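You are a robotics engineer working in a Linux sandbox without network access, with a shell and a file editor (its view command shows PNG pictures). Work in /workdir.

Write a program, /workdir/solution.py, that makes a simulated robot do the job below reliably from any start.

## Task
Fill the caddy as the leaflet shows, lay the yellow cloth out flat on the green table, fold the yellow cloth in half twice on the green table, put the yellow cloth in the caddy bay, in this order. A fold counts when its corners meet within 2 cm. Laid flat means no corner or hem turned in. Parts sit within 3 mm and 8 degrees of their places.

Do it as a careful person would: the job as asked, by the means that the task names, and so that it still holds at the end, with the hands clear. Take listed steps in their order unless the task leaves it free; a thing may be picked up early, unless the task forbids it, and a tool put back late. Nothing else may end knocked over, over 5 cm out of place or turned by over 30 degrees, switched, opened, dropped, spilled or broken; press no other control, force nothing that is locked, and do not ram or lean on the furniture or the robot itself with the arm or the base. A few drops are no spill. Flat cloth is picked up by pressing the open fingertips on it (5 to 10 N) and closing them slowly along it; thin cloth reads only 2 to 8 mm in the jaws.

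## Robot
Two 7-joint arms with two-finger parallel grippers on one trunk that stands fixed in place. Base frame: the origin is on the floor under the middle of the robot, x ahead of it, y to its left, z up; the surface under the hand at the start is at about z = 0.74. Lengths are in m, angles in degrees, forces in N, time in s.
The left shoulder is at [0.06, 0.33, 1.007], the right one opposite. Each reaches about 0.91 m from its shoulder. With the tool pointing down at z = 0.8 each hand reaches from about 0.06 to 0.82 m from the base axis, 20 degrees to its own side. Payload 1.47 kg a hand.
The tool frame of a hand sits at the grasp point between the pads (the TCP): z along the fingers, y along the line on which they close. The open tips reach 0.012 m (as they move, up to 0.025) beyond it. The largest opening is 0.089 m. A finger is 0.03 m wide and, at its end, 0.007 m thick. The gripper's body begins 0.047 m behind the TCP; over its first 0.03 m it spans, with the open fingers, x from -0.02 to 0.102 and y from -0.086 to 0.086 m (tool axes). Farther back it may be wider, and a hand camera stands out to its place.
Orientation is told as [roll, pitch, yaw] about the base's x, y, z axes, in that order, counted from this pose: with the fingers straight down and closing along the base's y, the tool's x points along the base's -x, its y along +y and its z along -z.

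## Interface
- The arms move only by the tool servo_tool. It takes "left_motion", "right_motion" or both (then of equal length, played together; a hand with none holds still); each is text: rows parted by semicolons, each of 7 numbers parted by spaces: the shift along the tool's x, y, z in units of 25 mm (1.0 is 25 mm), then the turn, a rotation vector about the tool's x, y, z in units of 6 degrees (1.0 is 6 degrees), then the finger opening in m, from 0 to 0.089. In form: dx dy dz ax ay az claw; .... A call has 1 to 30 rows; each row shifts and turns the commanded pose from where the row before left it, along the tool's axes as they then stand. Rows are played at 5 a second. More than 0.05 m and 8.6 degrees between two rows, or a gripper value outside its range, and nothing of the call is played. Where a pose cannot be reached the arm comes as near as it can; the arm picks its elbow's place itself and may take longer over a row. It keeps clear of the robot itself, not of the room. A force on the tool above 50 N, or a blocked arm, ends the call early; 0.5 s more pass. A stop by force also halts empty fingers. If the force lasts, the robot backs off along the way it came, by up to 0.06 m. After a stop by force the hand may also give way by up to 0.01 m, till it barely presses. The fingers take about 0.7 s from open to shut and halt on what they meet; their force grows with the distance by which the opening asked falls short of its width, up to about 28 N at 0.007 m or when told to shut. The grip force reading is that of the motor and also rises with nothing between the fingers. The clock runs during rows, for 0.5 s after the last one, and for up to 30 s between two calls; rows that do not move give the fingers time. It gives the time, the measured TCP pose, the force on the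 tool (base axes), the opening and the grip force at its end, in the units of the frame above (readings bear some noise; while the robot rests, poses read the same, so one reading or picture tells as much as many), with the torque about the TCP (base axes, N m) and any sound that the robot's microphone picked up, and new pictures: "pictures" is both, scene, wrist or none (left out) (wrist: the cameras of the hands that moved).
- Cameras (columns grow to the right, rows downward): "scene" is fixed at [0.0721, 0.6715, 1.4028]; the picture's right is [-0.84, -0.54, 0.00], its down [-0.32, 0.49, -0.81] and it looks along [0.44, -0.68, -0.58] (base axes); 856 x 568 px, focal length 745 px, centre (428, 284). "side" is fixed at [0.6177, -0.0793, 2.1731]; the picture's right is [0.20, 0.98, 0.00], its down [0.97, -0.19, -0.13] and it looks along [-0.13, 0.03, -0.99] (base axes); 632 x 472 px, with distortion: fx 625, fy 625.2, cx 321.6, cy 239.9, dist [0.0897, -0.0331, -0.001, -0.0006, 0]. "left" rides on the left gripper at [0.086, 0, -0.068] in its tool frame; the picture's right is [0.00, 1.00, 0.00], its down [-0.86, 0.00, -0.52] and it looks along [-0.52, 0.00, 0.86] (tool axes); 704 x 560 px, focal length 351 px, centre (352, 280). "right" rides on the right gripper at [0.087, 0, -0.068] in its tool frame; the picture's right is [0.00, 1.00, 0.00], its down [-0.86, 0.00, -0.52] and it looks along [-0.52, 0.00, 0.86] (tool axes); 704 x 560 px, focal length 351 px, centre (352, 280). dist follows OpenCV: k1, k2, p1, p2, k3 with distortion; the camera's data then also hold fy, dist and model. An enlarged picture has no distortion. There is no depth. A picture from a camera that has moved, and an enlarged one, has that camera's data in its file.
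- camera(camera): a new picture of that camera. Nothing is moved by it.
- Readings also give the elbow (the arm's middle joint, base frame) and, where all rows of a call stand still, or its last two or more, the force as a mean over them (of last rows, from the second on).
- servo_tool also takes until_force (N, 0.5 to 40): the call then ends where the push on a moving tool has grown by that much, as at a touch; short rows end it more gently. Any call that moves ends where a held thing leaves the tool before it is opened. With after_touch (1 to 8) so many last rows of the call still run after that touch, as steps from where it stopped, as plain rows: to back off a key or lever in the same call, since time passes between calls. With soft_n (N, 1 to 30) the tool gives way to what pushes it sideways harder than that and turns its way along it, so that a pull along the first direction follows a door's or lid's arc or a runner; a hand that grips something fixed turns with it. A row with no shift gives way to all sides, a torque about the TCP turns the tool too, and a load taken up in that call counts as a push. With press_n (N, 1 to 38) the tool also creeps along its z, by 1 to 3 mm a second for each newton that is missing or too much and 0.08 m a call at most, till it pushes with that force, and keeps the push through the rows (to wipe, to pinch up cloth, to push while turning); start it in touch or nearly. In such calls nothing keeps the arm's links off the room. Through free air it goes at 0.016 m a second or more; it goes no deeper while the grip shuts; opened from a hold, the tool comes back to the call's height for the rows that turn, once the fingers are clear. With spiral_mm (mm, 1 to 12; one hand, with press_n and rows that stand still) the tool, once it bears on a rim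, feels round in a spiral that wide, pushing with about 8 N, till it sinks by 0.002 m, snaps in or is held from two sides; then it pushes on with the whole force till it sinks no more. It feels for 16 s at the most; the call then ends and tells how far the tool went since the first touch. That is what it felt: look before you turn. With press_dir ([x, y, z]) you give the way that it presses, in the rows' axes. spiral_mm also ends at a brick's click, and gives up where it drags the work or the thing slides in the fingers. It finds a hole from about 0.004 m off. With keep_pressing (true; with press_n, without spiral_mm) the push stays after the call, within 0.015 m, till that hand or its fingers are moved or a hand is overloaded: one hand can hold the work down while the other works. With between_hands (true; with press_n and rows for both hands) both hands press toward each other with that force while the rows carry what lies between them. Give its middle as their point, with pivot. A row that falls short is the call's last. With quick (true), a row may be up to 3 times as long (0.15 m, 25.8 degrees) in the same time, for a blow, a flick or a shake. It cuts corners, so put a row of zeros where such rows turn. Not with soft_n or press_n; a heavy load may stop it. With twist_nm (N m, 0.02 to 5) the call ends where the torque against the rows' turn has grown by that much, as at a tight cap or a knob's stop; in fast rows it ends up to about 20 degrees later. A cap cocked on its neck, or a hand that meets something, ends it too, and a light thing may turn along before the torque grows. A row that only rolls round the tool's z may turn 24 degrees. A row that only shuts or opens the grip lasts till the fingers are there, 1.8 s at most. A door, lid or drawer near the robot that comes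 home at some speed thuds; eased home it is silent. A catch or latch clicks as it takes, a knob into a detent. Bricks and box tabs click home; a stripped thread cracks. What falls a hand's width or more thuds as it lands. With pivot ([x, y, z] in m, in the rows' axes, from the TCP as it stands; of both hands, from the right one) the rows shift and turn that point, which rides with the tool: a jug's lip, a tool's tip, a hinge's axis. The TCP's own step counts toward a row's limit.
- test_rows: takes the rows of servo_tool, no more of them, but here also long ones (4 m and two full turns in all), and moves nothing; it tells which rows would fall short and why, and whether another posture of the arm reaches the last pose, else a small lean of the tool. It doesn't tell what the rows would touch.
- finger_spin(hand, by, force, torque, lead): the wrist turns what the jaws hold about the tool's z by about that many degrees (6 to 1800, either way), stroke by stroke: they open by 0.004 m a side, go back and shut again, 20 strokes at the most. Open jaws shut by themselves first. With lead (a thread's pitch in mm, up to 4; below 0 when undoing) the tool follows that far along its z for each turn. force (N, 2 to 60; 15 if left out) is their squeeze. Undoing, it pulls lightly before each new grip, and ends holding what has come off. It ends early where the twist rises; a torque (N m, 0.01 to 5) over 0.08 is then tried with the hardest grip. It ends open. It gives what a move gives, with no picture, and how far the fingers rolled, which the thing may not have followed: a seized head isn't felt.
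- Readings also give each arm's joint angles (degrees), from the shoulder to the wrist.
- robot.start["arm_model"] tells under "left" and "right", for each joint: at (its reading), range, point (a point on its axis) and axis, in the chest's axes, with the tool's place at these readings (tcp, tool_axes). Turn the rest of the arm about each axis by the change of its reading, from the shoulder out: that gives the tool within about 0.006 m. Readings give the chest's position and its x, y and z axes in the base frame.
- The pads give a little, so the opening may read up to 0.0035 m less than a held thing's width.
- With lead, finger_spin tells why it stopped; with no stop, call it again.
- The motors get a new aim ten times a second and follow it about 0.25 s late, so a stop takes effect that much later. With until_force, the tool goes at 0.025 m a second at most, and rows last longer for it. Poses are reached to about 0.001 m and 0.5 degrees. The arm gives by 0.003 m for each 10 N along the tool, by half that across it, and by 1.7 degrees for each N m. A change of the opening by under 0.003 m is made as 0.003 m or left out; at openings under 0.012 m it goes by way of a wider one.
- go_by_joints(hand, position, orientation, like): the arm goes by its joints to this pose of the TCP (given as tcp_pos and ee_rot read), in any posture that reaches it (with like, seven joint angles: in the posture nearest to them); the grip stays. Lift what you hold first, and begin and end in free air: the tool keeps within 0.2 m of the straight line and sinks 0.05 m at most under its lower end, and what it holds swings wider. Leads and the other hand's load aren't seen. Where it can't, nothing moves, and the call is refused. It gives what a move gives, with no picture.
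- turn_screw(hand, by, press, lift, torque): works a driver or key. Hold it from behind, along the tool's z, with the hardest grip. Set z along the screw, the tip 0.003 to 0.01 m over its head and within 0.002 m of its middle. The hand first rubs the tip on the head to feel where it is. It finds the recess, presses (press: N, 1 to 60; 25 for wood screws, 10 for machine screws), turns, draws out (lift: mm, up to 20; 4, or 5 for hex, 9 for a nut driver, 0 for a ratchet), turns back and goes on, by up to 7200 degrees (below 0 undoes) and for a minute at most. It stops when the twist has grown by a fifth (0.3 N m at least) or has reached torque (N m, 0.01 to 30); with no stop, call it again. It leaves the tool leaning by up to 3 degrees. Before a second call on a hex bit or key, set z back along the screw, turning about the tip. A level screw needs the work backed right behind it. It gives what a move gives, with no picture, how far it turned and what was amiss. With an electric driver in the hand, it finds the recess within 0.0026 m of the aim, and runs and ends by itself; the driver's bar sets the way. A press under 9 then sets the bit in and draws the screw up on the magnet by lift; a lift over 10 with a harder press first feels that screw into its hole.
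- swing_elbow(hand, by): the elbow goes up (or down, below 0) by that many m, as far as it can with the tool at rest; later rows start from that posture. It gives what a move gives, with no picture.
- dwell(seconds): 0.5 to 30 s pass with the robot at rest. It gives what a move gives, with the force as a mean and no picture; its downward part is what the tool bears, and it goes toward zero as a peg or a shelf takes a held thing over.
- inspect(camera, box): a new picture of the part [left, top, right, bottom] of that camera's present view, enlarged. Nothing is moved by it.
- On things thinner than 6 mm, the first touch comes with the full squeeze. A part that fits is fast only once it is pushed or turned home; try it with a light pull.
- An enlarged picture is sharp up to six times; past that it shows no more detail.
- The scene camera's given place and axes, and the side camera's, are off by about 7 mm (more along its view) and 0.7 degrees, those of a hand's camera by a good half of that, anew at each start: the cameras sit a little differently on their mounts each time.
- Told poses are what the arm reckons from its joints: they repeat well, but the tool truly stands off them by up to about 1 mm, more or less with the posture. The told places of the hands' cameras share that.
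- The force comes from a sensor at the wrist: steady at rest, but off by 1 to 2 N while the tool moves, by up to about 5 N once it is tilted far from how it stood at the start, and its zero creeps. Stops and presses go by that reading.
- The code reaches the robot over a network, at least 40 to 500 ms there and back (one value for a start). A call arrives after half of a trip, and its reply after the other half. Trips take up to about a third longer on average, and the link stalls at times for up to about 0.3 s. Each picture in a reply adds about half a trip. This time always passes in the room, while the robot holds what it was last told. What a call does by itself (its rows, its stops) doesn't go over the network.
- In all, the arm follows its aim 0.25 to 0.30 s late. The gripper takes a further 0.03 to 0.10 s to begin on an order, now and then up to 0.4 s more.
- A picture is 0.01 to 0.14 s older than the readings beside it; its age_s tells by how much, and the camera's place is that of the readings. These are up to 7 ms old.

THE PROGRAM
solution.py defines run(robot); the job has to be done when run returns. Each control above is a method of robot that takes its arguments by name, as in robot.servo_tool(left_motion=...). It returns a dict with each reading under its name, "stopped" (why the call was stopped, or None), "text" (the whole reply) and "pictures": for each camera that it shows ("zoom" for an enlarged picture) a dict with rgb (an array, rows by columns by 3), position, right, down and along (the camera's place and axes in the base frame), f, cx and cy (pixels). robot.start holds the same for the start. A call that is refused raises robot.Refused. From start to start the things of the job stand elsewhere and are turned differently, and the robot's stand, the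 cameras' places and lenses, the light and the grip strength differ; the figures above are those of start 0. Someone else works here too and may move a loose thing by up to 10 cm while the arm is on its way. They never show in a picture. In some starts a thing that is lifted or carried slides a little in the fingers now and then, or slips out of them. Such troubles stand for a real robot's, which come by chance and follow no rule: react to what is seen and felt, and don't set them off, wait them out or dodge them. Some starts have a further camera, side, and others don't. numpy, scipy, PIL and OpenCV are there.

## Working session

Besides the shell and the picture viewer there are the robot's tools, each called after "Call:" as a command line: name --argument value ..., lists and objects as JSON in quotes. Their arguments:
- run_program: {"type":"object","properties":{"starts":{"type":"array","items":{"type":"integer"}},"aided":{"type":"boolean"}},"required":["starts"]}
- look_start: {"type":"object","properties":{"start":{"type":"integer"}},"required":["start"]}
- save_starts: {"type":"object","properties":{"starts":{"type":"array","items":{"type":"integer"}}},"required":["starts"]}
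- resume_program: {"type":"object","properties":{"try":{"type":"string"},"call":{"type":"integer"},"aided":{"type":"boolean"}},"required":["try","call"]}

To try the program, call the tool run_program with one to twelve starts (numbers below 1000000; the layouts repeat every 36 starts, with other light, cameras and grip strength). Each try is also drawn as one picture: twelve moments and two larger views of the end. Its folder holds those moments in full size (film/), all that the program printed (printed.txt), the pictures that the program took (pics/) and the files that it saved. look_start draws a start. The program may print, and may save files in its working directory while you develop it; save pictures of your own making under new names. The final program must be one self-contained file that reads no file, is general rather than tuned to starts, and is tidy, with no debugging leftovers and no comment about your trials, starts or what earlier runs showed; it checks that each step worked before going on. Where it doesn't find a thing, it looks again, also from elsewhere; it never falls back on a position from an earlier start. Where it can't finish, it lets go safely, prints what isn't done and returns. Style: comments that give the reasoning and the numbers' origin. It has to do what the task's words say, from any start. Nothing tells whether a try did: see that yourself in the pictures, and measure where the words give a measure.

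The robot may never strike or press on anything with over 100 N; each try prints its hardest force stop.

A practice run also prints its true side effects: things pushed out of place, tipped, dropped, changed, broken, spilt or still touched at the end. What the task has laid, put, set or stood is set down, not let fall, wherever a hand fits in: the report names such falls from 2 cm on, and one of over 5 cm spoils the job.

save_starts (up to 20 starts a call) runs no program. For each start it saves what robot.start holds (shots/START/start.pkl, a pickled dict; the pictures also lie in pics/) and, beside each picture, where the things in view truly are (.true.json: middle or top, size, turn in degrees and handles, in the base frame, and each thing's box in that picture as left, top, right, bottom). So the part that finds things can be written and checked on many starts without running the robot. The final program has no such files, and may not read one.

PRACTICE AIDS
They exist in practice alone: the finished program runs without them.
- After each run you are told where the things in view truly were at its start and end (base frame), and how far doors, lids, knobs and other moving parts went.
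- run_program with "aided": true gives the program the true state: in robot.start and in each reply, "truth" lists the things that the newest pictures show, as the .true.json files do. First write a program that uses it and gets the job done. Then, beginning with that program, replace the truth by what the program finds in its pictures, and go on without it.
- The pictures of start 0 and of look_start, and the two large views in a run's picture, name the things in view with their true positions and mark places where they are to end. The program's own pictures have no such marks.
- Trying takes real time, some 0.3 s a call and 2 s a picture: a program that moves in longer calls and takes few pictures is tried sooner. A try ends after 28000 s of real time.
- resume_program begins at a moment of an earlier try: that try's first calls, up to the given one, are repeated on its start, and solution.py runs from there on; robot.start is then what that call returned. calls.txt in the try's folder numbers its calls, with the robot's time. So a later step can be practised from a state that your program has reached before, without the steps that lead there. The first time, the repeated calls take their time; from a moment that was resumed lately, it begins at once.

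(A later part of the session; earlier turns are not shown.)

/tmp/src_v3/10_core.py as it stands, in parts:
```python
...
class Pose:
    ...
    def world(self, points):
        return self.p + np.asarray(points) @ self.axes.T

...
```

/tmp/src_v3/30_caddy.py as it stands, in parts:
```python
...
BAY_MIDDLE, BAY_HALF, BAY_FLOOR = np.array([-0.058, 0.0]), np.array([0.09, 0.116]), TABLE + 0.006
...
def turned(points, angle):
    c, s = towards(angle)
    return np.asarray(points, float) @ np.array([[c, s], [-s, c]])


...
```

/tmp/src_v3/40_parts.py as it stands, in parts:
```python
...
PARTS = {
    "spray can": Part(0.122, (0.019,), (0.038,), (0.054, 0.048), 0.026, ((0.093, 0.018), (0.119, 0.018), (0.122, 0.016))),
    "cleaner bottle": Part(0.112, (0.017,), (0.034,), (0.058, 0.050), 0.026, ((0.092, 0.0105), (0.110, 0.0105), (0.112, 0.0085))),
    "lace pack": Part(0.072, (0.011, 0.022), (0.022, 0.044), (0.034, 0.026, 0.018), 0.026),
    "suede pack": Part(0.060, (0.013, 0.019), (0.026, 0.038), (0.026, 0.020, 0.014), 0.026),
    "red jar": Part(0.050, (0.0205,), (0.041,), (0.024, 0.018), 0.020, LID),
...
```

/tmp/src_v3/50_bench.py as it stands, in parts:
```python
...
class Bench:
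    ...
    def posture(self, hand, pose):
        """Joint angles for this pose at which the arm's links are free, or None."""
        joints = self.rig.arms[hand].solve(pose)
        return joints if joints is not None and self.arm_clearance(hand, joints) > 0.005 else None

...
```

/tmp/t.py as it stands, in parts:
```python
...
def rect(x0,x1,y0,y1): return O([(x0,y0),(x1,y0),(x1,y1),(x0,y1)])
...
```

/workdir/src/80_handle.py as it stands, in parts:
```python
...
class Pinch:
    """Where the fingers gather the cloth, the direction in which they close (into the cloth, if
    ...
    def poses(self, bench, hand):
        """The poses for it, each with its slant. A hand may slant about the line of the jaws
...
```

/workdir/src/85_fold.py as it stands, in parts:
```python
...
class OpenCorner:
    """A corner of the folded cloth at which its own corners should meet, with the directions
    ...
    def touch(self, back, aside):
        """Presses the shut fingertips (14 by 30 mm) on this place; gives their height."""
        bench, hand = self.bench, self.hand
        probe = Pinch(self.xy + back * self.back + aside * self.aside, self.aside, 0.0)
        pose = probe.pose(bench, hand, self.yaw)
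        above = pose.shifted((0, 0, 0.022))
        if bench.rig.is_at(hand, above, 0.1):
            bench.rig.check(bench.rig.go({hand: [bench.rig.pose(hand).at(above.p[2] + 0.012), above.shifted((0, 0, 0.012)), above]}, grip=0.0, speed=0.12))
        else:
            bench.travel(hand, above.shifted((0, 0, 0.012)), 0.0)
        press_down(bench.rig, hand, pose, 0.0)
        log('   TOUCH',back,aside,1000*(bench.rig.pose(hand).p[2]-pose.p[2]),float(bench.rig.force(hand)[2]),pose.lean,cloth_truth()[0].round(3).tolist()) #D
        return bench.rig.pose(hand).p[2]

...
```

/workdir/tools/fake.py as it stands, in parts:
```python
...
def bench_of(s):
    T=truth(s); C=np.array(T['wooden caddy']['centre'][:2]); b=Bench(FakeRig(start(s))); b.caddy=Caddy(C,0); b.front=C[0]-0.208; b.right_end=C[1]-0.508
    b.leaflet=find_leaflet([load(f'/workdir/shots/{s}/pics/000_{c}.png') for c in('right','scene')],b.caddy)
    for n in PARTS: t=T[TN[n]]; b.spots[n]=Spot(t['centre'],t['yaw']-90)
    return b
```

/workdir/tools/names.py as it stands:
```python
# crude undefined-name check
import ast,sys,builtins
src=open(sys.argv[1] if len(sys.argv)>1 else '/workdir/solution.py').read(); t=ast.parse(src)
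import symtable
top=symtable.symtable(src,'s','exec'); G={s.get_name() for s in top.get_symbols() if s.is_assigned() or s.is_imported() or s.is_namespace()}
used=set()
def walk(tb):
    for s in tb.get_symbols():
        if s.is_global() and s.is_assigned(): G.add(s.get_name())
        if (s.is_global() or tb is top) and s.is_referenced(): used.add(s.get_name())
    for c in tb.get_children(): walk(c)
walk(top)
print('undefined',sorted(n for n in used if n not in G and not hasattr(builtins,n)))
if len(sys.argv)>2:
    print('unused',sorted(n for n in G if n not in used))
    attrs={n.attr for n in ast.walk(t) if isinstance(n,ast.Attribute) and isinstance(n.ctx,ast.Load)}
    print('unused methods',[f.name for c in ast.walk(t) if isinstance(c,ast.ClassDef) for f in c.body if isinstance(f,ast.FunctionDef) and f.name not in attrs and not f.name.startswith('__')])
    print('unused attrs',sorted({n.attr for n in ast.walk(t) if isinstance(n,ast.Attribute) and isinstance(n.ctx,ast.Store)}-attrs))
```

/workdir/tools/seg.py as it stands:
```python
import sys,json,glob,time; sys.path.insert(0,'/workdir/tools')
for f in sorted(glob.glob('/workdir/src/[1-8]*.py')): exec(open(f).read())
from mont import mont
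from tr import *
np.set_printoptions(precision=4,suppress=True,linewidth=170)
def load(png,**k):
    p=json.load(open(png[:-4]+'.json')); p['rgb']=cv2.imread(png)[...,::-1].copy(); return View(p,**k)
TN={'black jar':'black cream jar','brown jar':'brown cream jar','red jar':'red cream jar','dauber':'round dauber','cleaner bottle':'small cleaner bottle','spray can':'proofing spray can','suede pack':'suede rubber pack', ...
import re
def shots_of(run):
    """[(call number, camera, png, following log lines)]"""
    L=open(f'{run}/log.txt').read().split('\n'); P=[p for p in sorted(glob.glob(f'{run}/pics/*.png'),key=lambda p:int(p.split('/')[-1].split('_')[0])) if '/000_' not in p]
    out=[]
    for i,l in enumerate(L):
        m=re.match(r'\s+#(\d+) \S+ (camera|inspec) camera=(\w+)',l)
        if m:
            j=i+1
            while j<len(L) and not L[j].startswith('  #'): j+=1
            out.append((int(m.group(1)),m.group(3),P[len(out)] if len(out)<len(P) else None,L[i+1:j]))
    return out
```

```bash
cd /workdir && cat tools/fake.py | head -50; cat > /tmp/t22.py <<'E'
exec(open('/tmp/t.py').read().split('seen=set()')[0])
b=bench_of(22); b.stowed=set(PARTS); b.spots={}; LE=[]
m=b.caddy.world(BAY_MIDDLE); o=rect(m[0]-.07,m[0]+.078,m[1]-.07,m[1]+.078)
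print(b.caddy.xy,b.caddy.angle,m)
k=OpenCorner(b,o,1); print(k.hand,k.xy,k.overhang)
for back,aside in((0.06,0.06),(0.015-k.overhang,0.007)):
  for h in('left','right'):
    p=Pinch(k.xy+back*k.back+aside*k.aside,k.aside,0.0)
    print(h,back,[(s,round(q.yaw),b.posture(h,q) is not None) for s,q in p.poses(b,h)])
E
python3 /tmp/t22.py
```

```text
# kinematic stand-in for planning checks
exec(open('/workdir/tools/seg.py').read())
def err(*a): pass
def log(*a): pass
class R:
    class Refused(Exception): pass
    def __init__(s,st): s.start=st
class FakeRig(Rig):
    def __init__(s,st):
        s.W={h:WIDE for h in SHOULDER}; Rig.__init__(s,R(st)); s.P={h:Rig.pose(s,h) for h in SHOULDER}; s.n=0; s.W={h:WIDE for h in SHOULDER}
    def pose(s,h): return s.P[h]
    def width(s,h): return s.W[h]
    def commanded(s,h): return s.P[h]
    def swing(s,h,p,j): s.P[h]=p; s.now[h+'_joint angles']=j; s.n+=1
    def go(s,ways,grip=None,**k):
        for h,w in ways.items():
            s.P[h]=w[-1] if isinstance(w,list) else w
            if grip is not None: s.W[h]=s.asked[h]=grip
    def look(s,h): return None
def bench_of(s):
    T=truth(s); C=np.array(T['wooden caddy']['centre'][:2]); b=Bench(FakeRig(start(s))); b.caddy=Caddy(C,0); b.front=C[0]-0.208; b.right_end=C[1]-0.508
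    b.leaflet=find_leaflet([load(f'/workdir/shots/{s}/pics/000_{c}.png') for c in('right','scene')],b.caddy)
    for n in PARTS: t=T[TN[n]]; b.spots[n]=Spot(t['centre'],t['yaw']-90)
    return b
[ 0.63 -0.31] 0.0 [ 0.572 -0.31 ]
right [ 0.65  -0.232] 0.0030000000000000946
left 0.06 []
right 0.06 [(0, -180, True), (9, -180, True), (18, -180, True), (27, -180, False), (36, -180, True)]
left 0.011999999999999905 []
right 0.011999999999999905 [(0, 0, False), (9, 0, False)]
```

```bash
cd /workdir && python3 - <<'E'
import re
p='src/85_fold.py'; s=open(p).read()
s=s.replace('''        probe = Pinch(self.xy + back * self.back + aside * self.aside, self.aside, 0.0)
        pose = probe.pose(bench, hand, self.yaw)
''','''        # Turned by 10 degrees, so that the last joint stays clear of its end.
        probe = Pinch(self.xy + back * self.back + aside * self.aside, turned(self.aside, -10 * (hand == "right")), 0.0)
        pose = probe.pose(bench, hand, self.yaw)
''')
open(p,'w').write(s)
E
tools/build.sh exp4.py && python3 tools/names.py && python3 /tmp/t.py; cat src/layouts.py | cut -c1-300
```

```text
undefined []
t0.0 t0.0 t0.0 0 (np.float64(0.48), np.float64(-0.06)) ['l3', 'l', 'l', 'l0', 'l0', 'l0', 'l'] 0
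t0.0 t0.0 t0.0 1 (np.float64(0.43), np.float64(0.09)) ['l20', 'l', 'l', 'l0', 'l0', 'l0', 'l'] 0
t0.0 t0.0 t0.0 2 (np.float64(0.53), np.float64(-0.01)) ['l20', 'l', 'l', 'l0', 'l0', 'l0', 'l'] 0
t0.0 t0.0 t0.0 3 (np.float64(0.53), np.float64(0.04)) ['l28', 'l', 'l', 'l0', 'l0', 'l0', 'l'] 0
t0.0 t0.0 t0.0 5 (np.float64(0.58), np.float64(-0.06)) ['l20', 'l', 'l', 'l0', 'l0', 'l0', 'l'] 0
t0.0 t0.0 t0.0 6 (np.float64(0.53), np.float64(-0.06)) ['l12', 'l', 'l', 'l0', 'l0', 'l0', 'l'] 0
t0.0 t0.0 t0.0 8 (np.float64(0.53), np.float64(-0.11)) ['l4', 'l', 'l', 'l0', 'l0', 'l0', 'l'] 0
t0.0 t0.0 t0.0 16 (np.float64(0.43), np.float64(-0.01)) ['l4', 'l', 'l', 'l0', 'l0', 'l0', 'l'] 0
t0.0 t0.0 t0.0 18 (np.float64(0.58), np.float64(-0.11)) ['l11', 'l', 'l', 'l0', 'l0', 'l0', 'l'] 0
t0.0 t0.0 t0.0 20 (np.float64(0.53), np.float64(-0.16)) ['l0', 'l', 'l', 'l0', 'l0', 'l0', 'l'] 0
t0.0 t0.0 t0.0 21 (np.float64(0.48), np.float64(-0.16)) ['l0', 'l', 'l', 'l0', 'l0', 'l0', 'l'] 0
t0.0 t0.0 t0.0 22 (np.float64(0.63), np.float64(-0.31)) ['l3', 'l', 'r', 'l0', 'r0', 'r0', 'r'] 0
t0.0 t0.0 t0.0 25 (np.float64(0.58), np.float64(-0.16)) ['l7', 'l', 'l', 'l0', 'r0', 'l5', 'l'] 0
t0.0 t0.0 t0.0 28 (np.float64(0.48), np.float64(-0.01)) ['l12', 'l', 'l', 'l0', 'l0', 'l0', 'l'] 0
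t0.0 t0.0 t0.0 29 (np.float64(0.53), np.float64(-0.21)) ['l0', 'l', 'l', 'l0', 'r0', 'l5', 'l'] 0
t0.0 t0.0 t0.0 31 (np.float64(0.63), np.float64(-0.06)) ['l27', 'l', 'l', 'l0', 'l0', 'l0', 'l'] 0
t0.0 t0.0 t0.0 32 (np.float64(0.63), np.float64(-0.01)) ['l36', 'l', 'l', 'l0', 'l0', 'l0', 'l'] 0
t0.0 t0.0 t0.0 34 (np.float64(0.58), np.float64(-0.01)) ['l28', 'l', 'l', 'l0', 'l0', 'l0', 'l'] 0
LAYOUTS=[[0.624, -0.269], [0.573, -0.269], [0.367, -0.265], [0.785, -0.209], [0.709, -0.33], [0.695, -0.332], [0.418, -0.271], [0.753, -0.417], [0.507, -0.466], [0.748, -0.237], [0.67, -0.421], [0.655, -0.211], [0.804, -0.425], [0.675, -0.354], [0.661, -0.271], [0.695, -0.181], [0.62, -0.311], [0.50

def layout():
    c=np.array(SPY.truth['black cream jar']['centre'][:2]); return int(np.argmin(np.linalg.norm(np.array(LAYOUTS)-c,axis=1)))
```

Call:
run_program --starts '[0,1,3,5,8,14,19,22,25,30,31,32]' --aided true

```text
start 0: the program ran to its end; ended at 831 s after 454 calls; force stops 0; side effects: shine cloth is still touched; picture: runs/035_start0/film.png
truly, at the start (base frame, m): black cream jar middle [0.624, -0.269, 0.765], turned 148.0 degrees; brown cream jar middle [0.366, -0.242, 0.765], turned 126.0 degrees; red cream jar middle [0.53, -0.237, 0.765], turned -140.0 degrees; round dauber middle [0.543, -0.324, 0.775], turned -176.0 degrees; small cleaner bottle middle [0.306, -0.398, 0.796], turned -63.0 degrees; proofing spray can middle [0.452, -0.28, 0.801], turned -170.0 degrees; suede rubber pack middle [0.471, -0.421, 0.77], turned 37.0 degrees; lace pack middle [0.381, -0.323, 0.776], turned -64.0 degrees; yellow cloth middle [0.435, 0.275, 0.761], its own corners [[0.502, 0.338, 0.75], [0.496, 0.23, 0.741], [0.489, 0.199, 0.741],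 [0.344, 0.357, 0.741]], 23% lying open; green table top [0.62, 0.08, 0.74], turned -90.0 degrees; caddy bay top [0.422, -0.06, 0.746], turned -90.0 degrees; wooden caddy middle [0.48, -0.06, 0.758], turned -90.0 degrees
truly, at the end (base frame, m): black cream jar middle [0.624, -0.269, 0.765], turned 148.0 degrees; brown cream jar middle [0.366, -0.242, 0.765], turned 126.0 degrees; red cream jar middle [0.53, -0.237, 0.765], turned -140.0 degrees; round dauber middle [0.543, -0.324, 0.775], turned -176.0 degrees; small cleaner bottle middle [0.306, -0.398, 0.796], turned -63.0 degrees; proofing spray can middle [0.452, -0.28, 0.801], turned -170.0 degrees; suede rubber pack middle [0.471, -0.421, 0.77], turned 37.0 degrees; lace pack middle [0.381, -0.323, 0.776], turned -64.0 degrees; yellow cloth middle [0.481, 0.255, 0.742], its own corners [[0.607, 0.423, 0.744], [0.318, 0.376, 0.748], [0.356, 0.087, 0.741], [0.649, 0.134, 0.742]], 98% lying open; green table top [0.62, 0.08, 0.74], turned -90.0 degrees; caddy bay top [0.422, -0.06, 0.746], turned -90.0 degrees; wooden caddy middle [0.48, -0.06, 0.758], turned -90.0 degrees
23 54 71 98 s99 84 s93 s98 i97 F1 11/14 (6) t-0.4 t-0.1 F1 9/10 (4) P50/2.3 w3.2 F2 27 (17) t1.2 w10.5 BAY 37 (34) TROUBLE untidy3 | 27 27 44 52 98 s98 time

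start 1: the program ran to its end; ended at 721 s after 454 calls; force stops 0; side effects: none; picture: runs/035_start1/film.png
truly, at the start (base frame, m): black cream jar middle [0.573, -0.269, 0.765], turned -172.0 degrees; brown cream jar middle [0.263, -0.174, 0.765], turned 69.0 degrees; red cream jar middle [0.678, -0.154, 0.765], turned 44.0 degrees; round dauber middle [0.604, -0.112, 0.775], turned 142.0 degrees; small cleaner bottle middle [0.417, -0.19, 0.796], turned -79.0 degrees; proofing spray can middle [0.48, -0.108, 0.801], turned 58.0 degrees; suede rubber pack middle [0.312, -0.285, 0.77], turned -115.0 degrees; lace pack middle [0.336, -0.128, 0.776], turned -49.0 degrees; yellow cloth middle [0.51, 0.366, 0.76], its own corners [[0.557, 0.44, 0.741], [0.567, 0.345, 0.741], [0.588, 0.327, 0.741], [0.411, 0.407, 0.741]], 21% lying open; green table top [0.57, 0.23, 0.74], turned -90.0 degrees; caddy bay top [0.373, 0.09, 0.746], turned -90.0 degrees; wooden caddy middle [0.43, 0.09, 0.758], turned -90.0 degrees; leaflet middle [0.763, 0.126, 0.873], turned -92.0 degrees
truly, at the end (base frame, m): black cream jar middle [0.573, -0.269, 0.765], turned -172.0 degrees; brown cream jar middle [0.263, -0.174, 0.765], turned 69.0 degrees; red cream jar middle [0.678, -0.154, 0.765], turned 44.0 degrees; round dauber middle [0.604, -0.112, 0.775], turned 142.0 degrees; small cleaner bottle middle [0.417, -0.19, 0.796], turned -79.0 degrees; proofing spray can middle [0.48, -0.108, 0.801], turned 58.0 degrees; suede rubber pack middle [0.312, -0.285, 0.77], turned -115.0 degrees; lace pack middle [0.336, -0.128, 0.776], turned -49.0 degrees; yellow cloth middle [0.396, 0.06, 0.751], its own corners [[0.462, 0.124, 0.751], [0.446, 0.148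, 0.75], [0.45, 0.143, 0.754], [0.454, 0.14, 0.75]], 25% lying open; green table top [0.57, 0.23, 0.74], turned -90.0 degrees; caddy bay top [0.384, 0.053, 0.746], turned -81.0 degrees; wooden caddy middle [0.441, 0.062, 0.758], turned -81.0 degrees; leaflet middle [0.763, 0.126, 0.873], turned -92.0 degrees
21 48 87 s89 86 s92 s93 89 s93 s95 s98 i98 F1 5/26 (16) t-0.2 t0.3 F1 5/18 (11) P36/2.0 w2.8 F2 28 (21) t-0.3 w6.5 BAY 28 (28) t0.7 D 29.0 t-0.8 D 29.0 t-0.9 BAY 29 (29)

start 3: the program ran to its end; ended at 830 s after 476 calls; force stops 0; side effects: shine cloth is still touched; picture: runs/035_start3/film.png
truly, at the start (base frame, m): black cream jar middle [0.785, -0.209, 0.765], turned 72.0 degrees; brown cream jar middle [0.391, -0.19, 0.765], turned -124.0 degrees; red cream jar middle [0.455, -0.28, 0.765], turned 36.0 degrees; round dauber middle [0.661, -0.313, 0.775], turned -100.0 degrees; small cleaner bottle middle [0.661, -0.138, 0.796], turned -85.0 degrees; proofing spray can middle [0.466, -0.183, 0.801], turned 43.0 degrees; suede rubber pack middle [0.584, -0.277, 0.77], turned -149.0 degrees; lace pack middle [0.601, -0.185, 0.776], turned 95.0 degrees; yellow cloth middle [0.6, 0.43, 0.759], its own corners [[0.675, 0.483, 0.744], [0.644, 0.382, 0.742], [0.642, 0.367, 0.742], [0.534, 0.533, 0.741]], 22% lying open; green table top [0.67, 0.18, 0.74], turned -90.0 degrees; caddy bay top [0.473, 0.04, 0.746], turned -90.0 degrees; wooden caddy middle [0.53, 0.04, 0.758], turned -90.0 degrees
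truly, at the end (base frame, m): black cream jar middle [0.785, -0.209, 0.765], turned 72.0 degrees; brown cream jar middle [0.391, -0.19, 0.765], turned -124.0 degrees; red cream jar middle [0.455, -0.28, 0.765], turned 36.0 degrees; round dauber middle [0.661, -0.313, 0.775], turned -100.0 degrees; small cleaner bottle middle [0.661, -0.138, 0.796], turned -85.0 degrees; proofing spray can middle [0.466, -0.183, 0.801], turned 43.0 degrees; suede rubber pack middle [0.584, -0.277, 0.77], turned -149.0 degrees; lace pack middle [0.601, -0.185, 0.776], turned 95.0 degrees; yellow cloth middle [0.49, 0.381, 0.742], its own corners [[0.639, 0.233, 0.741], [0.349, 0.245, 0.753], [0.345, 0.531, 0.745], [0.635, 0.524, 0.748]], 97% lying open; green table top [0.67, 0.18, 0.74], turned -90.0 degrees; caddy bay top [0.473, 0.04, 0.746], turned -90.0 degrees; wooden caddy middle [0.53, 0.04, 0.758], turned -90.0 degrees
22 43 46 41 53 81 s82 97 s98 i98 F1 6/8 (8) t-0.4 t-0.3 F1 6/9 (9) P43/2.1 w8.8 F2 30 (29) t0.2 w10.8 BAY 61 (61) TROUBLE untidy3 | 31 49 89 s93 s96 time

start 5: the program ran to its end; ended at 808 s after 442 calls; force stops 0; side effects: none; picture: runs/035_start5/film.png
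truly, at the start (base frame, m): black cream jar middle [0.695, -0.332, 0.765], turned 79.0 degrees; brown cream jar middle [0.456, -0.431, 0.765], turned -20.0 degrees; red cream jar middle [0.603, -0.27, 0.765], turned 91.0 degrees; round dauber middle [0.542, -0.231, 0.775], turned -157.0 degrees; small cleaner bottle middle [0.643, -0.436, 0.796], turned 141.0 degrees; proofing spray can middle [0.514, -0.35, 0.801], turned 164.0 degrees; suede rubber pack middle [0.742, -0.225, 0.77], turned -158.0 degrees; lace pack middle [0.552, -0.413, 0.776], turned 95.0 degrees; yellow cloth middle [0.675, 0.236, 0.763], its own corners [[0.73, 0.307, 0.746], [0.732, 0.189, 0.741], [0.727, 0.159, 0.741], [0.584, 0.315, 0.749]], 22% lying open; green table top [0.72, 0.08, 0.74], turned -90.0 degrees; caddy bay top [0.522, -0.06, 0.746], turned -90.0 degrees; wooden caddy middle [0.58, -0.06, 0.758], turned -90.0 degrees
truly, at the end (base frame, m): black cream jar middle [0.695, -0.332, 0.765], turned 79.0 degrees; brown cream jar middle [0.456, -0.431, 0.765], turned -20.0 degrees; red cream jar middle [0.603, -0.27, 0.765], turned 91.0 degrees; round dauber middle [0.542, -0.231, 0.775], turned -157.0 degrees; small cleaner bottle middle [0.643, -0.436, 0.796], turned 141.0 degrees; proofing spray can middle [0.514, -0.35, 0.801], turned 164.0 degrees; suede rubber pack middle [0.742, -0.225, 0.77], turned -158.0 degrees; lace pack middle [0.552, -0.413, 0.776], turned 95.0 degrees; yellow cloth middle [0.526, -0.029, 0.75], its own corners [[0.593, 0.049, 0.75], [0.588, 0.051, 0.75], [0.602, 0.025, 0.755], [0.591, 0.047, 0.748]], 27% lying open; green table top [0.72, 0.08, 0.74], turned -90.0 degrees; caddy bay top [0.522, -0.06, 0.746], turned -90.0 degrees; wooden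 caddy middle [0.58, -0.06, 0.758], turned -90.0 degrees; leaflet middle [0.909, -0.071, 0.873], turned -86.0 degrees
22 46 83 s83 88 s92 s97 74 82 s95 s98 i98 F1 9/12 (4) t-0.4 t-0.3 F1 6/12 (4) P36/2.0 w5.6 F2 14 (6) t-0.7 w10.8 BAY 30 (30) t-0.1 D 30.0 t-0.4 D 30.0 t-1.0 BAY 30 (30)

start 8: the program ran to its end; ended at 831 s after 459 calls; force stops 0; side effects: shine cloth is still touched; picture: runs/035_start8/film.png
truly, at the start (base frame, m): black cream jar middle [0.507, -0.466, 0.765], turned -96.0 degrees; brown cream jar middle [0.629, -0.282, 0.765], turned 105.0 degrees; red cream jar middle [0.484, -0.369, 0.765], turned 172.0 degrees; round dauber middle [0.414, -0.407, 0.775], turned -100.0 degrees; small cleaner bottle middle [0.674, -0.501, 0.796], turned 134.0 degrees; proofing spray can middle [0.733, -0.423, 0.801], turned -83.0 degrees; suede rubber pack middle [0.422, -0.34, 0.77], turned -175.0 degrees; lace pack middle [0.673, -0.42, 0.776], turned 57.0 degrees; yellow cloth middle [0.581, 0.231, 0.762], its own corners [[0.641, 0.308, 0.745], [0.622, 0.219, 0.741], [0.644, 0.213, 0.746], [0.448, 0.263, 0.748]], 21% lying open; green table top [0.67, 0.03, 0.74], turned -90.0 degrees; caddy bay top [0.472, -0.11, 0.746], turned -90.0 degrees; wooden caddy middle [0.53, -0.11, 0.758], turned -90.0 degrees
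truly, at the end (base frame, m): black cream jar middle [0.507, -0.466, 0.765], turned -96.0 degrees; brown cream jar middle [0.629, -0.282, 0.765], turned 105.0 degrees; red cream jar middle [0.484, -0.369, 0.765], turned 172.0 degrees; round dauber middle [0.414, -0.407, 0.775], turned -100.0 degrees; small cleaner bottle middle [0.674, -0.501, 0.796], turned 134.0 degrees; proofing spray can middle [0.733, -0.423, 0.801], turned -83.0 degrees; suede rubber pack middle [0.422, -0.34, 0.77], turned -175.0 degrees; lace pack middle [0.673, -0.42, 0.776], turned 57.0 degrees; yellow cloth middle [0.616, 0.229, 0.826], its own corners [[0.624, 0.376, 0.76], [0.619, 0.376, 0.762], [0.633, 0.084, 0.758], [0.645, 0.09, 0.766]], 9% lying open; green table top [0.67, 0.03, 0.74], turned -90.0 degrees; caddy bay top [0.472, -0.11, 0.746], turned -90.0 degrees; wooden caddy middle [0.53, -0.11, 0.758], turned -90.0 degrees; leaflet middle [0.885, -0.14, 0.873], turned -91.0 degrees
21 52 68 54 47 79 s88 s91 s96 s97 95 s97 i98 87 s89 98 s99 i99 time

start 14: the program ran to its end; ended at 831 s after 502 calls; force stops 0; side effects: none; picture: runs/035_start14/film.png
truly, at the start (base frame, m): black cream jar middle [0.661, -0.271, 0.765], turned -38.0 degrees; brown cream jar middle [0.631, -0.355, 0.765], turned -106.0 degrees; red cream jar middle [0.378, -0.352, 0.765], turned 23.0 degrees; round dauber middle [0.471, -0.246, 0.775], turned -168.0 degrees; small cleaner bottle middle [0.373, -0.243, 0.796], turned -170.0 degrees; proofing spray can middle [0.726, -0.138, 0.801], turned -99.0 degrees; suede rubber pack middle [0.566, -0.211, 0.77], turned 170.0 degrees; lace pack middle [0.468, -0.309, 0.776], turned -11.0 degrees; yellow cloth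 middle [0.538, 0.337, 0.759], its own corners [[0.616, 0.367, 0.744], [0.564, 0.304, 0.741], [0.577, 0.262, 0.744], [0.477, 0.453, 0.741]], 21% lying open; green table top [0.67, 0.13, 0.74], turned -90.0 degrees; caddy bay top [0.472, -0.01, 0.746], turned -90.0 degrees; wooden caddy middle [0.53, -0.01, 0.758], turned -90.0 degrees
truly, at the end (base frame, m): black cream jar middle [0.661, -0.271, 0.765], turned -38.0 degrees; brown cream jar middle [0.631, -0.355, 0.765], turned -106.0 degrees; red cream jar middle [0.378, -0.352, 0.765], turned 23.0 degrees; round dauber middle [0.471, -0.246, 0.775], turned -168.0 degrees; small cleaner bottle middle [0.373, -0.243, 0.796], turned -170.0 degrees; proofing spray can middle [0.726, -0.138, 0.801], turned -99.0 degrees; suede rubber pack middle [0.566, -0.211, 0.77], turned 170.0 degrees; lace pack middle [0.468, -0.309, 0.776], turned -11.0 degrees; yellow cloth middle [0.468, 0.434, 0.744], its own corners [[0.537, 0.506, 0.75], [0.535, 0.5, 0.751], [0.536, 0.506, 0.745], [0.539, 0.504, 0.75]], 27% lying open; green table top [0.67, 0.13, 0.74], turned -90.0 degrees; caddy bay top [0.472, -0.01, 0.746], turned -90.0 degrees; wooden caddy middle [0.53, -0.01, 0.758], turned -90.0 degrees
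21 46 99 s100 i100 F1 3/7 (5) t-0.8 t-0.7 F1 4/6 (4) P50/1.7 w9.7 F2 189 (188) TROUBLE untidy2 | 33 48 44 51 75 87 s87 81 s86 s97 i98 F1 7/8 (3) t-0.4 t-0.6 F1 5/8 (4) P43/2.1 w4.8 F2 11 (7) t-0.6 time

start 19: the program ran to its end; ended at 831 s after 465 calls; force stops 0; side effects: none; picture: runs/035_start19/film.png
truly, at the start (base frame, m): black cream jar middle [0.434, -0.427, 0.765], turned -67.0 degrees; brown cream jar middle [0.505, -0.299, 0.765], turned 126.0 degrees; red cream jar middle [0.61, -0.289, 0.765], turned 51.0 degrees; round dauber middle [0.373, -0.336, 0.775], turned 39.0 degrees; small cleaner bottle middle [0.631, -0.221, 0.796], turned 112.0 degrees; proofing spray can middle [0.38, -0.231, 0.801], turned 133.0 degrees; suede rubber pack middle [0.433, -0.362, 0.77], turned -151.0 degrees; lace pack middle [0.53, -0.413, 0.776], turned 1.0 degrees; yellow cloth middle [0.563, 0.249, 0.761], its own corners [[0.632, 0.315, 0.744], [0.625, 0.223, 0.744], [0.624, 0.195, 0.741], [0.433, 0.258, 0.741]], 22% lying open; green table top [0.67, 0.08, 0.74], turned -90.0 degrees; caddy bay top [0.472, -0.06, 0.746], turned -90.0 degrees; wooden caddy middle [0.53, -0.06, 0.758], turned -90.0 degrees
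truly, at the end (base frame, m): black cream jar middle [0.434, -0.427, 0.765], turned -67.0 degrees; brown cream jar middle [0.505, -0.299, 0.765], turned 126.0 degrees; red cream jar middle [0.61, -0.289, 0.765], turned 51.0 degrees; round dauber middle [0.373, -0.336, 0.775], turned 39.0 degrees; small cleaner bottle middle [0.631, -0.221, 0.796], turned 112.0 degrees; proofing spray can middle [0.38, -0.231, 0.801], turned 133.0 degrees; suede rubber pack middle [0.433, -0.362, 0.77], turned -151.0 degrees; lace pack middle [0.53, -0.413, 0.776], turned 1.0 degrees; yellow cloth middle [0.526, 0.234, 0.753], its own corners [[0.468, 0.297, 0.765], [0.624, 0.173, 0.743], [0.506, 0.234, 0.778], [0.505, 0.253, 0.763]], 26% lying open; green table top [0.67, 0.08, 0.74], turned -90.0 degrees; caddy bay top [0.472, -0.06, 0.746], turned -90.0 degrees; wooden caddy middle [0.53, -0.06, 0.758], turned -90.0 degrees
22 65 97 s99 i99 F1 3/4 (3) t-0.4 t-0.1 F1 3/4 (3) P43/2.1 w6.3 F2 15 (5) t-0.8 w2.7 BAY 42 (40) TROUBLE untidy3 | 27 29 53 76 97 s99 i99 F1 7/10 (7) t-0.6 t-0.4 F1 6/10 (6) P50/2.3 w3.2 F2 38 (38) TROUBLE untidy2 | 28 25 time

start 22: the program ran to its end; ended at 834 s after 440 calls; force stops 0; side effects: none; picture: runs/035_start22/film.png
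truly, at the start (base frame, m): black cream jar middle [0.585, -0.49, 0.765], turned -153.0 degrees; brown cream jar middle [0.725, -0.497, 0.765], turned 105.0 degrees; red cream jar middle [0.623, -0.572, 0.765], turned -126.0 degrees; round dauber middle [0.512, -0.527, 0.775], turned -57.0 degrees; small cleaner bottle middle [0.662, -0.658, 0.796], turned -3.0 degrees; proofing spray can middle [0.822, -0.448, 0.801], turned -92.0 degrees; suede rubber pack middle [0.603, -0.695, 0.77], turned -98.0 degrees; lace pack middle [0.547, -0.618, 0.776], turned 26.0 degrees; yellow cloth middle [0.606, 0.038, 0.762], its own corners [[0.681, 0.099, 0.759], [0.646, -0.002, 0.741], [0.658, -0.017, 0.748], [0.503, 0.117, 0.741]], 21% lying open; green table top [0.77, -0.17, 0.74], turned -90.0 degrees; caddy bay top [0.572, -0.31, 0.746], turned -90.0 degrees; wooden caddy middle [0.63, -0.31, 0.758], turned -90.0 degrees
truly, at the end (base frame, m): black cream jar middle [0.585, -0.49, 0.765], turned -153.0 degrees; brown cream jar middle [0.725, -0.497, 0.765], turned 105.0 degrees; red cream jar middle [0.623, -0.572, 0.765], turned -126.0 degrees; round dauber middle [0.512, -0.527, 0.775], turned -57.0 degrees; small cleaner bottle middle [0.662, -0.658, 0.796], turned -3.0 degrees; proofing spray can middle [0.822, -0.448, 0.801], turned -92.0 degrees; suede rubber pack middle [0.603, -0.695, 0.77], turned -98.0 degrees; lace pack middle [0.547, -0.618, 0.776], turned 26.0 degrees; yellow cloth middle [0.621, 0.033, 0.742], its own corners [[0.476, -0.111, 0.75], [0.755, -0.101, 0.757], [0.762, 0.18, 0.743], [0.483, 0.169, 0.753]], 96% lying open; green table top [0.77, -0.17, 0.74], turned -90.0 degrees; caddy bay top [0.572, -0.31, 0.746], turned -90.0 degrees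; wooden caddy middle [0.63, -0.31, 0.758], turned -90.0 degrees; leaflet middle [0.972, -0.332, 0.873], turned -86.0 degrees
21 39 39 91 s94 s96 s97 i98 F1 18/28 (24) t-0.7 t0.4 F1 14/27 (24) P50/1.7 w7.3 F2 35 (35) t2.0 w3.9 BAY 28 (26) t0.0 D 28.0 t-1.1 D 28.0 t-1.0 BAY 28 (27) | 26 26 42 94 s97 s96 95 s96 time

start 25: the program ran to its end; ended at 401 s after 357 calls; force stops 0; side effects: none; picture: runs/035_start25/film.png
truly, at the start (base frame, m): black cream jar middle [0.727, -0.51, 0.765], turned 16.0 degrees; brown cream jar middle [0.617, -0.406, 0.765], turned 116.0 degrees; red cream jar middle [0.607, -0.326, 0.765], turned -100.0 degrees; round dauber middle [0.414, -0.382, 0.775], turned 128.0 degrees; small cleaner bottle middle [0.488, -0.472, 0.796], turned 127.0 degrees; proofing spray can middle [0.556, -0.546, 0.801], turned 95.0 degrees; suede rubber pack middle [0.688, -0.432, 0.77], turned 101.0 degrees; lace pack middle [0.532, -0.37, 0.776], turned 120.0 degrees; yellow cloth middle [0.595, 0.113, 0.761], its own corners [[0.657, 0.166, 0.747], [0.644, 0.09, 0.741], [0.65, 0.064, 0.762], [0.488, 0.176, 0.741]], 21% lying open; green table top [0.72, -0.02, 0.74], turned -90.0 degrees; caddy bay top [0.522, -0.16, 0.746], turned -90.0 degrees; wooden caddy middle [0.58, -0.16, 0.758], turned -90.0 degrees
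truly, at the end (base frame, m): black cream jar middle [0.727, -0.51, 0.765], turned 16.0 degrees; brown cream jar middle [0.617, -0.406, 0.765], turned 116.0 degrees; red cream jar middle [0.607, -0.326, 0.765], turned -100.0 degrees; round dauber middle [0.414, -0.382, 0.775], turned 128.0 degrees; small cleaner bottle middle [0.488, -0.472, 0.796], turned 127.0 degrees; proofing spray can middle [0.556, -0.546, 0.801], turned 95.0 degrees; suede rubber pack middle [0.688, -0.432, 0.77], turned 101.0 degrees; lace pack middle [0.532, -0.37, 0.776], turned 120.0 degrees; yellow cloth middle [0.524, -0.135, 0.75], its own corners [[0.593, -0.057, 0.754], [0.592, -0.064, 0.748], [0.6, -0.082, 0.762], [0.591, -0.057, 0.755]], 27% lying open; green table top [0.72, -0.02, 0.74], turned -90.0 degrees; caddy bay top [0.522, -0.16, 0.746], turned -90.0 degrees; wooden caddy middle [0.58, -0.16, 0.758], turned -90.0 degrees; leaflet middle [0.875, -0.11, 0.873], turned -85.0 degrees
21 38 55 99 s99 i99 F1 5/12 (7) t-0.3 t-0.6 F1 5/13 (8) P36/2.0 w7.2 F2 13 (3) t-0.4 w11.0 BAY 27 (27) TROUBLE untidy3 | ! the move was refused ! the move was refused ! the move was refused ! the move was refused ! the move was refused ! the move was refused ! the move was refused ! the move was refused ! the move was refused ! the move was refused ! the move was refused ! the move was refused TROUBLE it did not come to lie flat | ! the move was refused ! the move was refused ! the move was refused ! the move was refused ! the move was refused ! the move was refused ! the move was refused ! the move was refused ! the move was refused ! the move was refused ! the move was refused ! the move was refused TROUBLE it did not come to lie flat | ! the move was refused ! the move was refused ! the move was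 refused ! the move was refused ! the move was refused ! the move was refused ! the move was refused ! the move was refused ! the move was refused ! the move was refused ! the move was refused ! the move was refused TROUBLE it did not come to lie flat | ! the move was refused ! the move was refused ! the move was refused ! the move was refused ! the move was refused ! the move was refused ! the move was refused ! the move was refused ! the move was refused ! the move was refused ! the move was refused ! the move was refused TROUBLE it did not come to lie flat | ! the move was refused ! the move was refused ! the move was refused ! the move was refused ! the move was refused ! the move was refused ! the move was refused ! the move was refused ! the move was refused ! the move was refused ! the move was refused ! the move was refused TROUBLE it did not come to lie flat |

start 30: the program ran to its end; ended at 657 s after 402 calls; force stops 0; side effects: none; picture: runs/035_start30/film.png
truly, at the start (base frame, m): black cream jar middle [0.619, -0.278, 0.765], turned 103.0 degrees; brown cream jar middle [0.383, -0.298, 0.765], turned -164.0 degrees; red cream jar middle [0.596, -0.449, 0.765], turned -100.0 degrees; round dauber middle [0.447, -0.336, 0.775], turned 93.0 degrees; small cleaner bottle middle [0.551, -0.279, 0.796], turned -92.0 degrees; proofing spray can middle [0.677, -0.384, 0.801], turned 21.0 degrees; suede rubber pack middle [0.446, -0.399, 0.77], turned 57.0 degrees; lace pack middle [0.317, -0.302, 0.776], turned 125.0 degrees; yellow cloth middle [0.441, 0.274, 0.76], its own corners [[0.532, 0.306, 0.75], [0.468, 0.223, 0.741], [0.463, 0.206, 0.741], [0.358, 0.375, 0.741]], 22% lying open; green table top [0.62, 0.08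, 0.74], turned -90.0 degrees; caddy bay top [0.422, -0.06, 0.746], turned -90.0 degrees; wooden caddy middle [0.48, -0.06, 0.758], turned -90.0 degrees; leaflet middle [0.801, -0.041, 0.873], turned -97.0 degrees
truly, at the end (base frame, m): black cream jar middle [0.619, -0.278, 0.765], turned 103.0 degrees; brown cream jar middle [0.383, -0.298, 0.765], turned -164.0 degrees; red cream jar middle [0.596, -0.449, 0.765], turned -100.0 degrees; round dauber middle [0.447, -0.336, 0.775], turned 93.0 degrees; small cleaner bottle middle [0.551, -0.279, 0.796], turned -92.0 degrees; proofing spray can middle [0.677, -0.384, 0.801], turned 21.0 degrees; suede rubber pack middle [0.446, -0.399, 0.77], turned 57.0 degrees; lace pack middle [0.317, -0.302, 0.776], turned 125.0 degrees; yellow cloth middle [0.425, -0.031, 0.75], its own corners [[0.488, 0.049, 0.755], [0.488, 0.047, 0.753], [0.501, 0.024, 0.758], [0.486, 0.049, 0.757]], 27% lying open; green table top [0.62, 0.08, 0.74], turned -90.0 degrees; caddy bay top [0.422, -0.06, 0.746], turned -90.0 degrees; wooden caddy middle [0.48, -0.06, 0.758], turned -90.0 degrees; leaflet middle [0.801, -0.041, 0.873], turned -97.0 degrees
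22 39 66 73 95 s98 s99 s98 i98 99 s100 i99 F1 8/9 (8) t-0.5 t-0.5 F1 7/8 (7) P50/1.7 w6.7 F2 10 (2) t-0.7 w2.8 BAY 29 (29) t0.1 D 30.0 t-0.2 D 29.0 t-0.8 BAY 29 (29)

start 31: the program ran to its end; ended at 831 s after 479 calls; force stops 0; side effects: shine cloth is still touched; picture: runs/035_start31/film.png
truly, at the start (base frame, m): black cream jar middle [0.489, -0.364, 0.765], turned 157.0 degrees; brown cream jar middle [0.685, -0.467, 0.765], turned 156.0 degrees; red cream jar middle [0.732, -0.383, 0.765], turned 140.0 degrees; round dauber middle [0.459, -0.245, 0.775], turned -96.0 degrees; small cleaner bottle middle [0.721, -0.265, 0.796], turned -28.0 degrees; proofing spray can middle [0.621, -0.278, 0.801], turned 85.0 degrees; suede rubber pack middle [0.476, -0.304, 0.77], turned 164.0 degrees; lace pack middle [0.911, -0.292, 0.776], turned 176.0 degrees; yellow cloth middle [0.697, 0.337, 0.76], its own corners [[0.737, 0.412, 0.742], [0.731, 0.325, 0.741], [0.757, 0.302, 0.745], [0.569, 0.365, 0.741]], 20% lying open; green table top [0.77, 0.08, 0.74], turned -90.0 degrees; caddy bay top [0.572, -0.06, 0.746], turned -90.0 degrees; wooden caddy middle [0.63, -0.06, 0.758], turned -90.0 degrees
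truly, at the end (base frame, m): black cream jar middle [0.489, -0.364, 0.765], turned 157.0 degrees; brown cream jar middle [0.685, -0.467, 0.765], turned 156.0 degrees; red cream jar middle [0.732, -0.383, 0.765], turned 140.0 degrees; round dauber middle [0.459, -0.245, 0.775], turned -96.0 degrees; small cleaner bottle middle [0.721, -0.265, 0.796], turned -28.0 degrees; proofing spray can middle [0.621, -0.278, 0.801], turned 85.0 degrees; suede rubber pack middle [0.476, -0.304, 0.77], turned 164.0 degrees; lace pack middle [0.911, -0.292, 0.776], turned 176.0 degrees; yellow cloth middle [0.619, 0.203, 0.745], its own corners [[0.775, 0.104, 0.768], [0.512, 0.077, 0.751], [0.492, 0.264, 0.741], [0.748, 0.31, 0.741]], 75% lying open; green table top [0.77, 0.08, 0.74], turned -90.0 degrees; caddy bay top [0.572, -0.06, 0.746], turned -90.0 degrees; wooden caddy middle [0.63, -0.06, 0.758], turned -90.0 degrees; leaflet middle [0.938, -0.015, 0.873], turned -98.0 degrees
20 41 55 97 s99 i99 F1 3/14 (3) t-0.6 t-0.4 F1 3/15 (4) P43/2.1 w5.6 F2 15 (6) t-0.6 w10.9 BAY 22 (19) t0.0 D 22.0 t-0.4 D 22.0 t-1.1 BAY 21 (21) | 27 28 42 84 s86 83 s84 80 s80 time

start 32: the program ran to its end; ended at 831 s after 470 calls; force stops 0; side effects: shine cloth is still touched; picture: runs/035_start32/film.png
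truly, at the start (base frame, m): black cream jar middle [0.839, -0.334, 0.765], turned 25.0 degrees; brown cream jar middle [0.637, -0.324, 0.765], turned -114.0 degrees; red cream jar middle [0.483, -0.365, 0.765], turned 21.0 degrees; round dauber middle [0.665, -0.235, 0.775], turned 143.0 degrees; small cleaner bottle middle [0.58, -0.211, 0.796], turned 49.0 degrees; proofing spray can middle [0.748, -0.24, 0.801], turned -146.0 degrees; suede rubber pack middle [0.672, -0.407, 0.77], turned -102.0 degrees; lace pack middle [0.5, -0.267, 0.776], turned -67.0 degrees; yellow cloth middle [0.625, 0.32, 0.759], its own corners [[0.703, 0.343, 0.759], [0.649, 0.287, 0.741], [0.668, 0.262, 0.741], [0.555, 0.417, 0.741]], 21% lying open; green table top [0.77, 0.13, 0.74], turned -90.0 degrees; caddy bay top [0.572, -0.01, 0.746], turned -90.0 degrees; wooden caddy middle [0.63, -0.01, 0.758], turned -90.0 degrees
truly, at the end (base frame, m): black cream jar middle [0.839, -0.334, 0.765], turned 25.0 degrees; brown cream jar middle [0.637, -0.324, 0.765], turned -114.0 degrees; red cream jar middle [0.483, -0.365, 0.765], turned 21.0 degrees; round dauber middle [0.665, -0.235, 0.775], turned 143.0 degrees; small cleaner bottle middle [0.58, -0.211, 0.796], turned 49.0 degrees; proofing spray can middle [0.748, -0.24, 0.801], turned -146.0 degrees; suede rubber pack middle [0.672, -0.407, 0.77], turned -102.0 degrees; lace pack middle [0.5, -0.267, 0.776], turned -67.0 degrees; yellow cloth middle [0.599, 0.286, 0.742], its own corners [[0.749, 0.155, 0.757], [0.47, 0.127, 0.741], [0.434, 0.417, 0.744], [0.718, 0.446, 0.756]], 98% lying open; green table top [0.77, 0.13, 0.74], turned -90.0 degrees; caddy bay top [0.571, -0.043, 0.746], turned -81.0 degrees; wooden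 caddy middle [0.628, -0.034, 0.758], turned -81.0 degrees; leaflet middle [0.95, -0.04, 0.873], turned -91.0 degrees
21 52 62 95 s97 s98 i98 F1 2/21 (7) t-0.3 t-0.5 F1 2/14 (7) P50/2.3 w10.1 F2 202 (202) TROUBLE untidy2 | 32 37 60 80 s84 s96 s97 52 93 s96 s98 time
```

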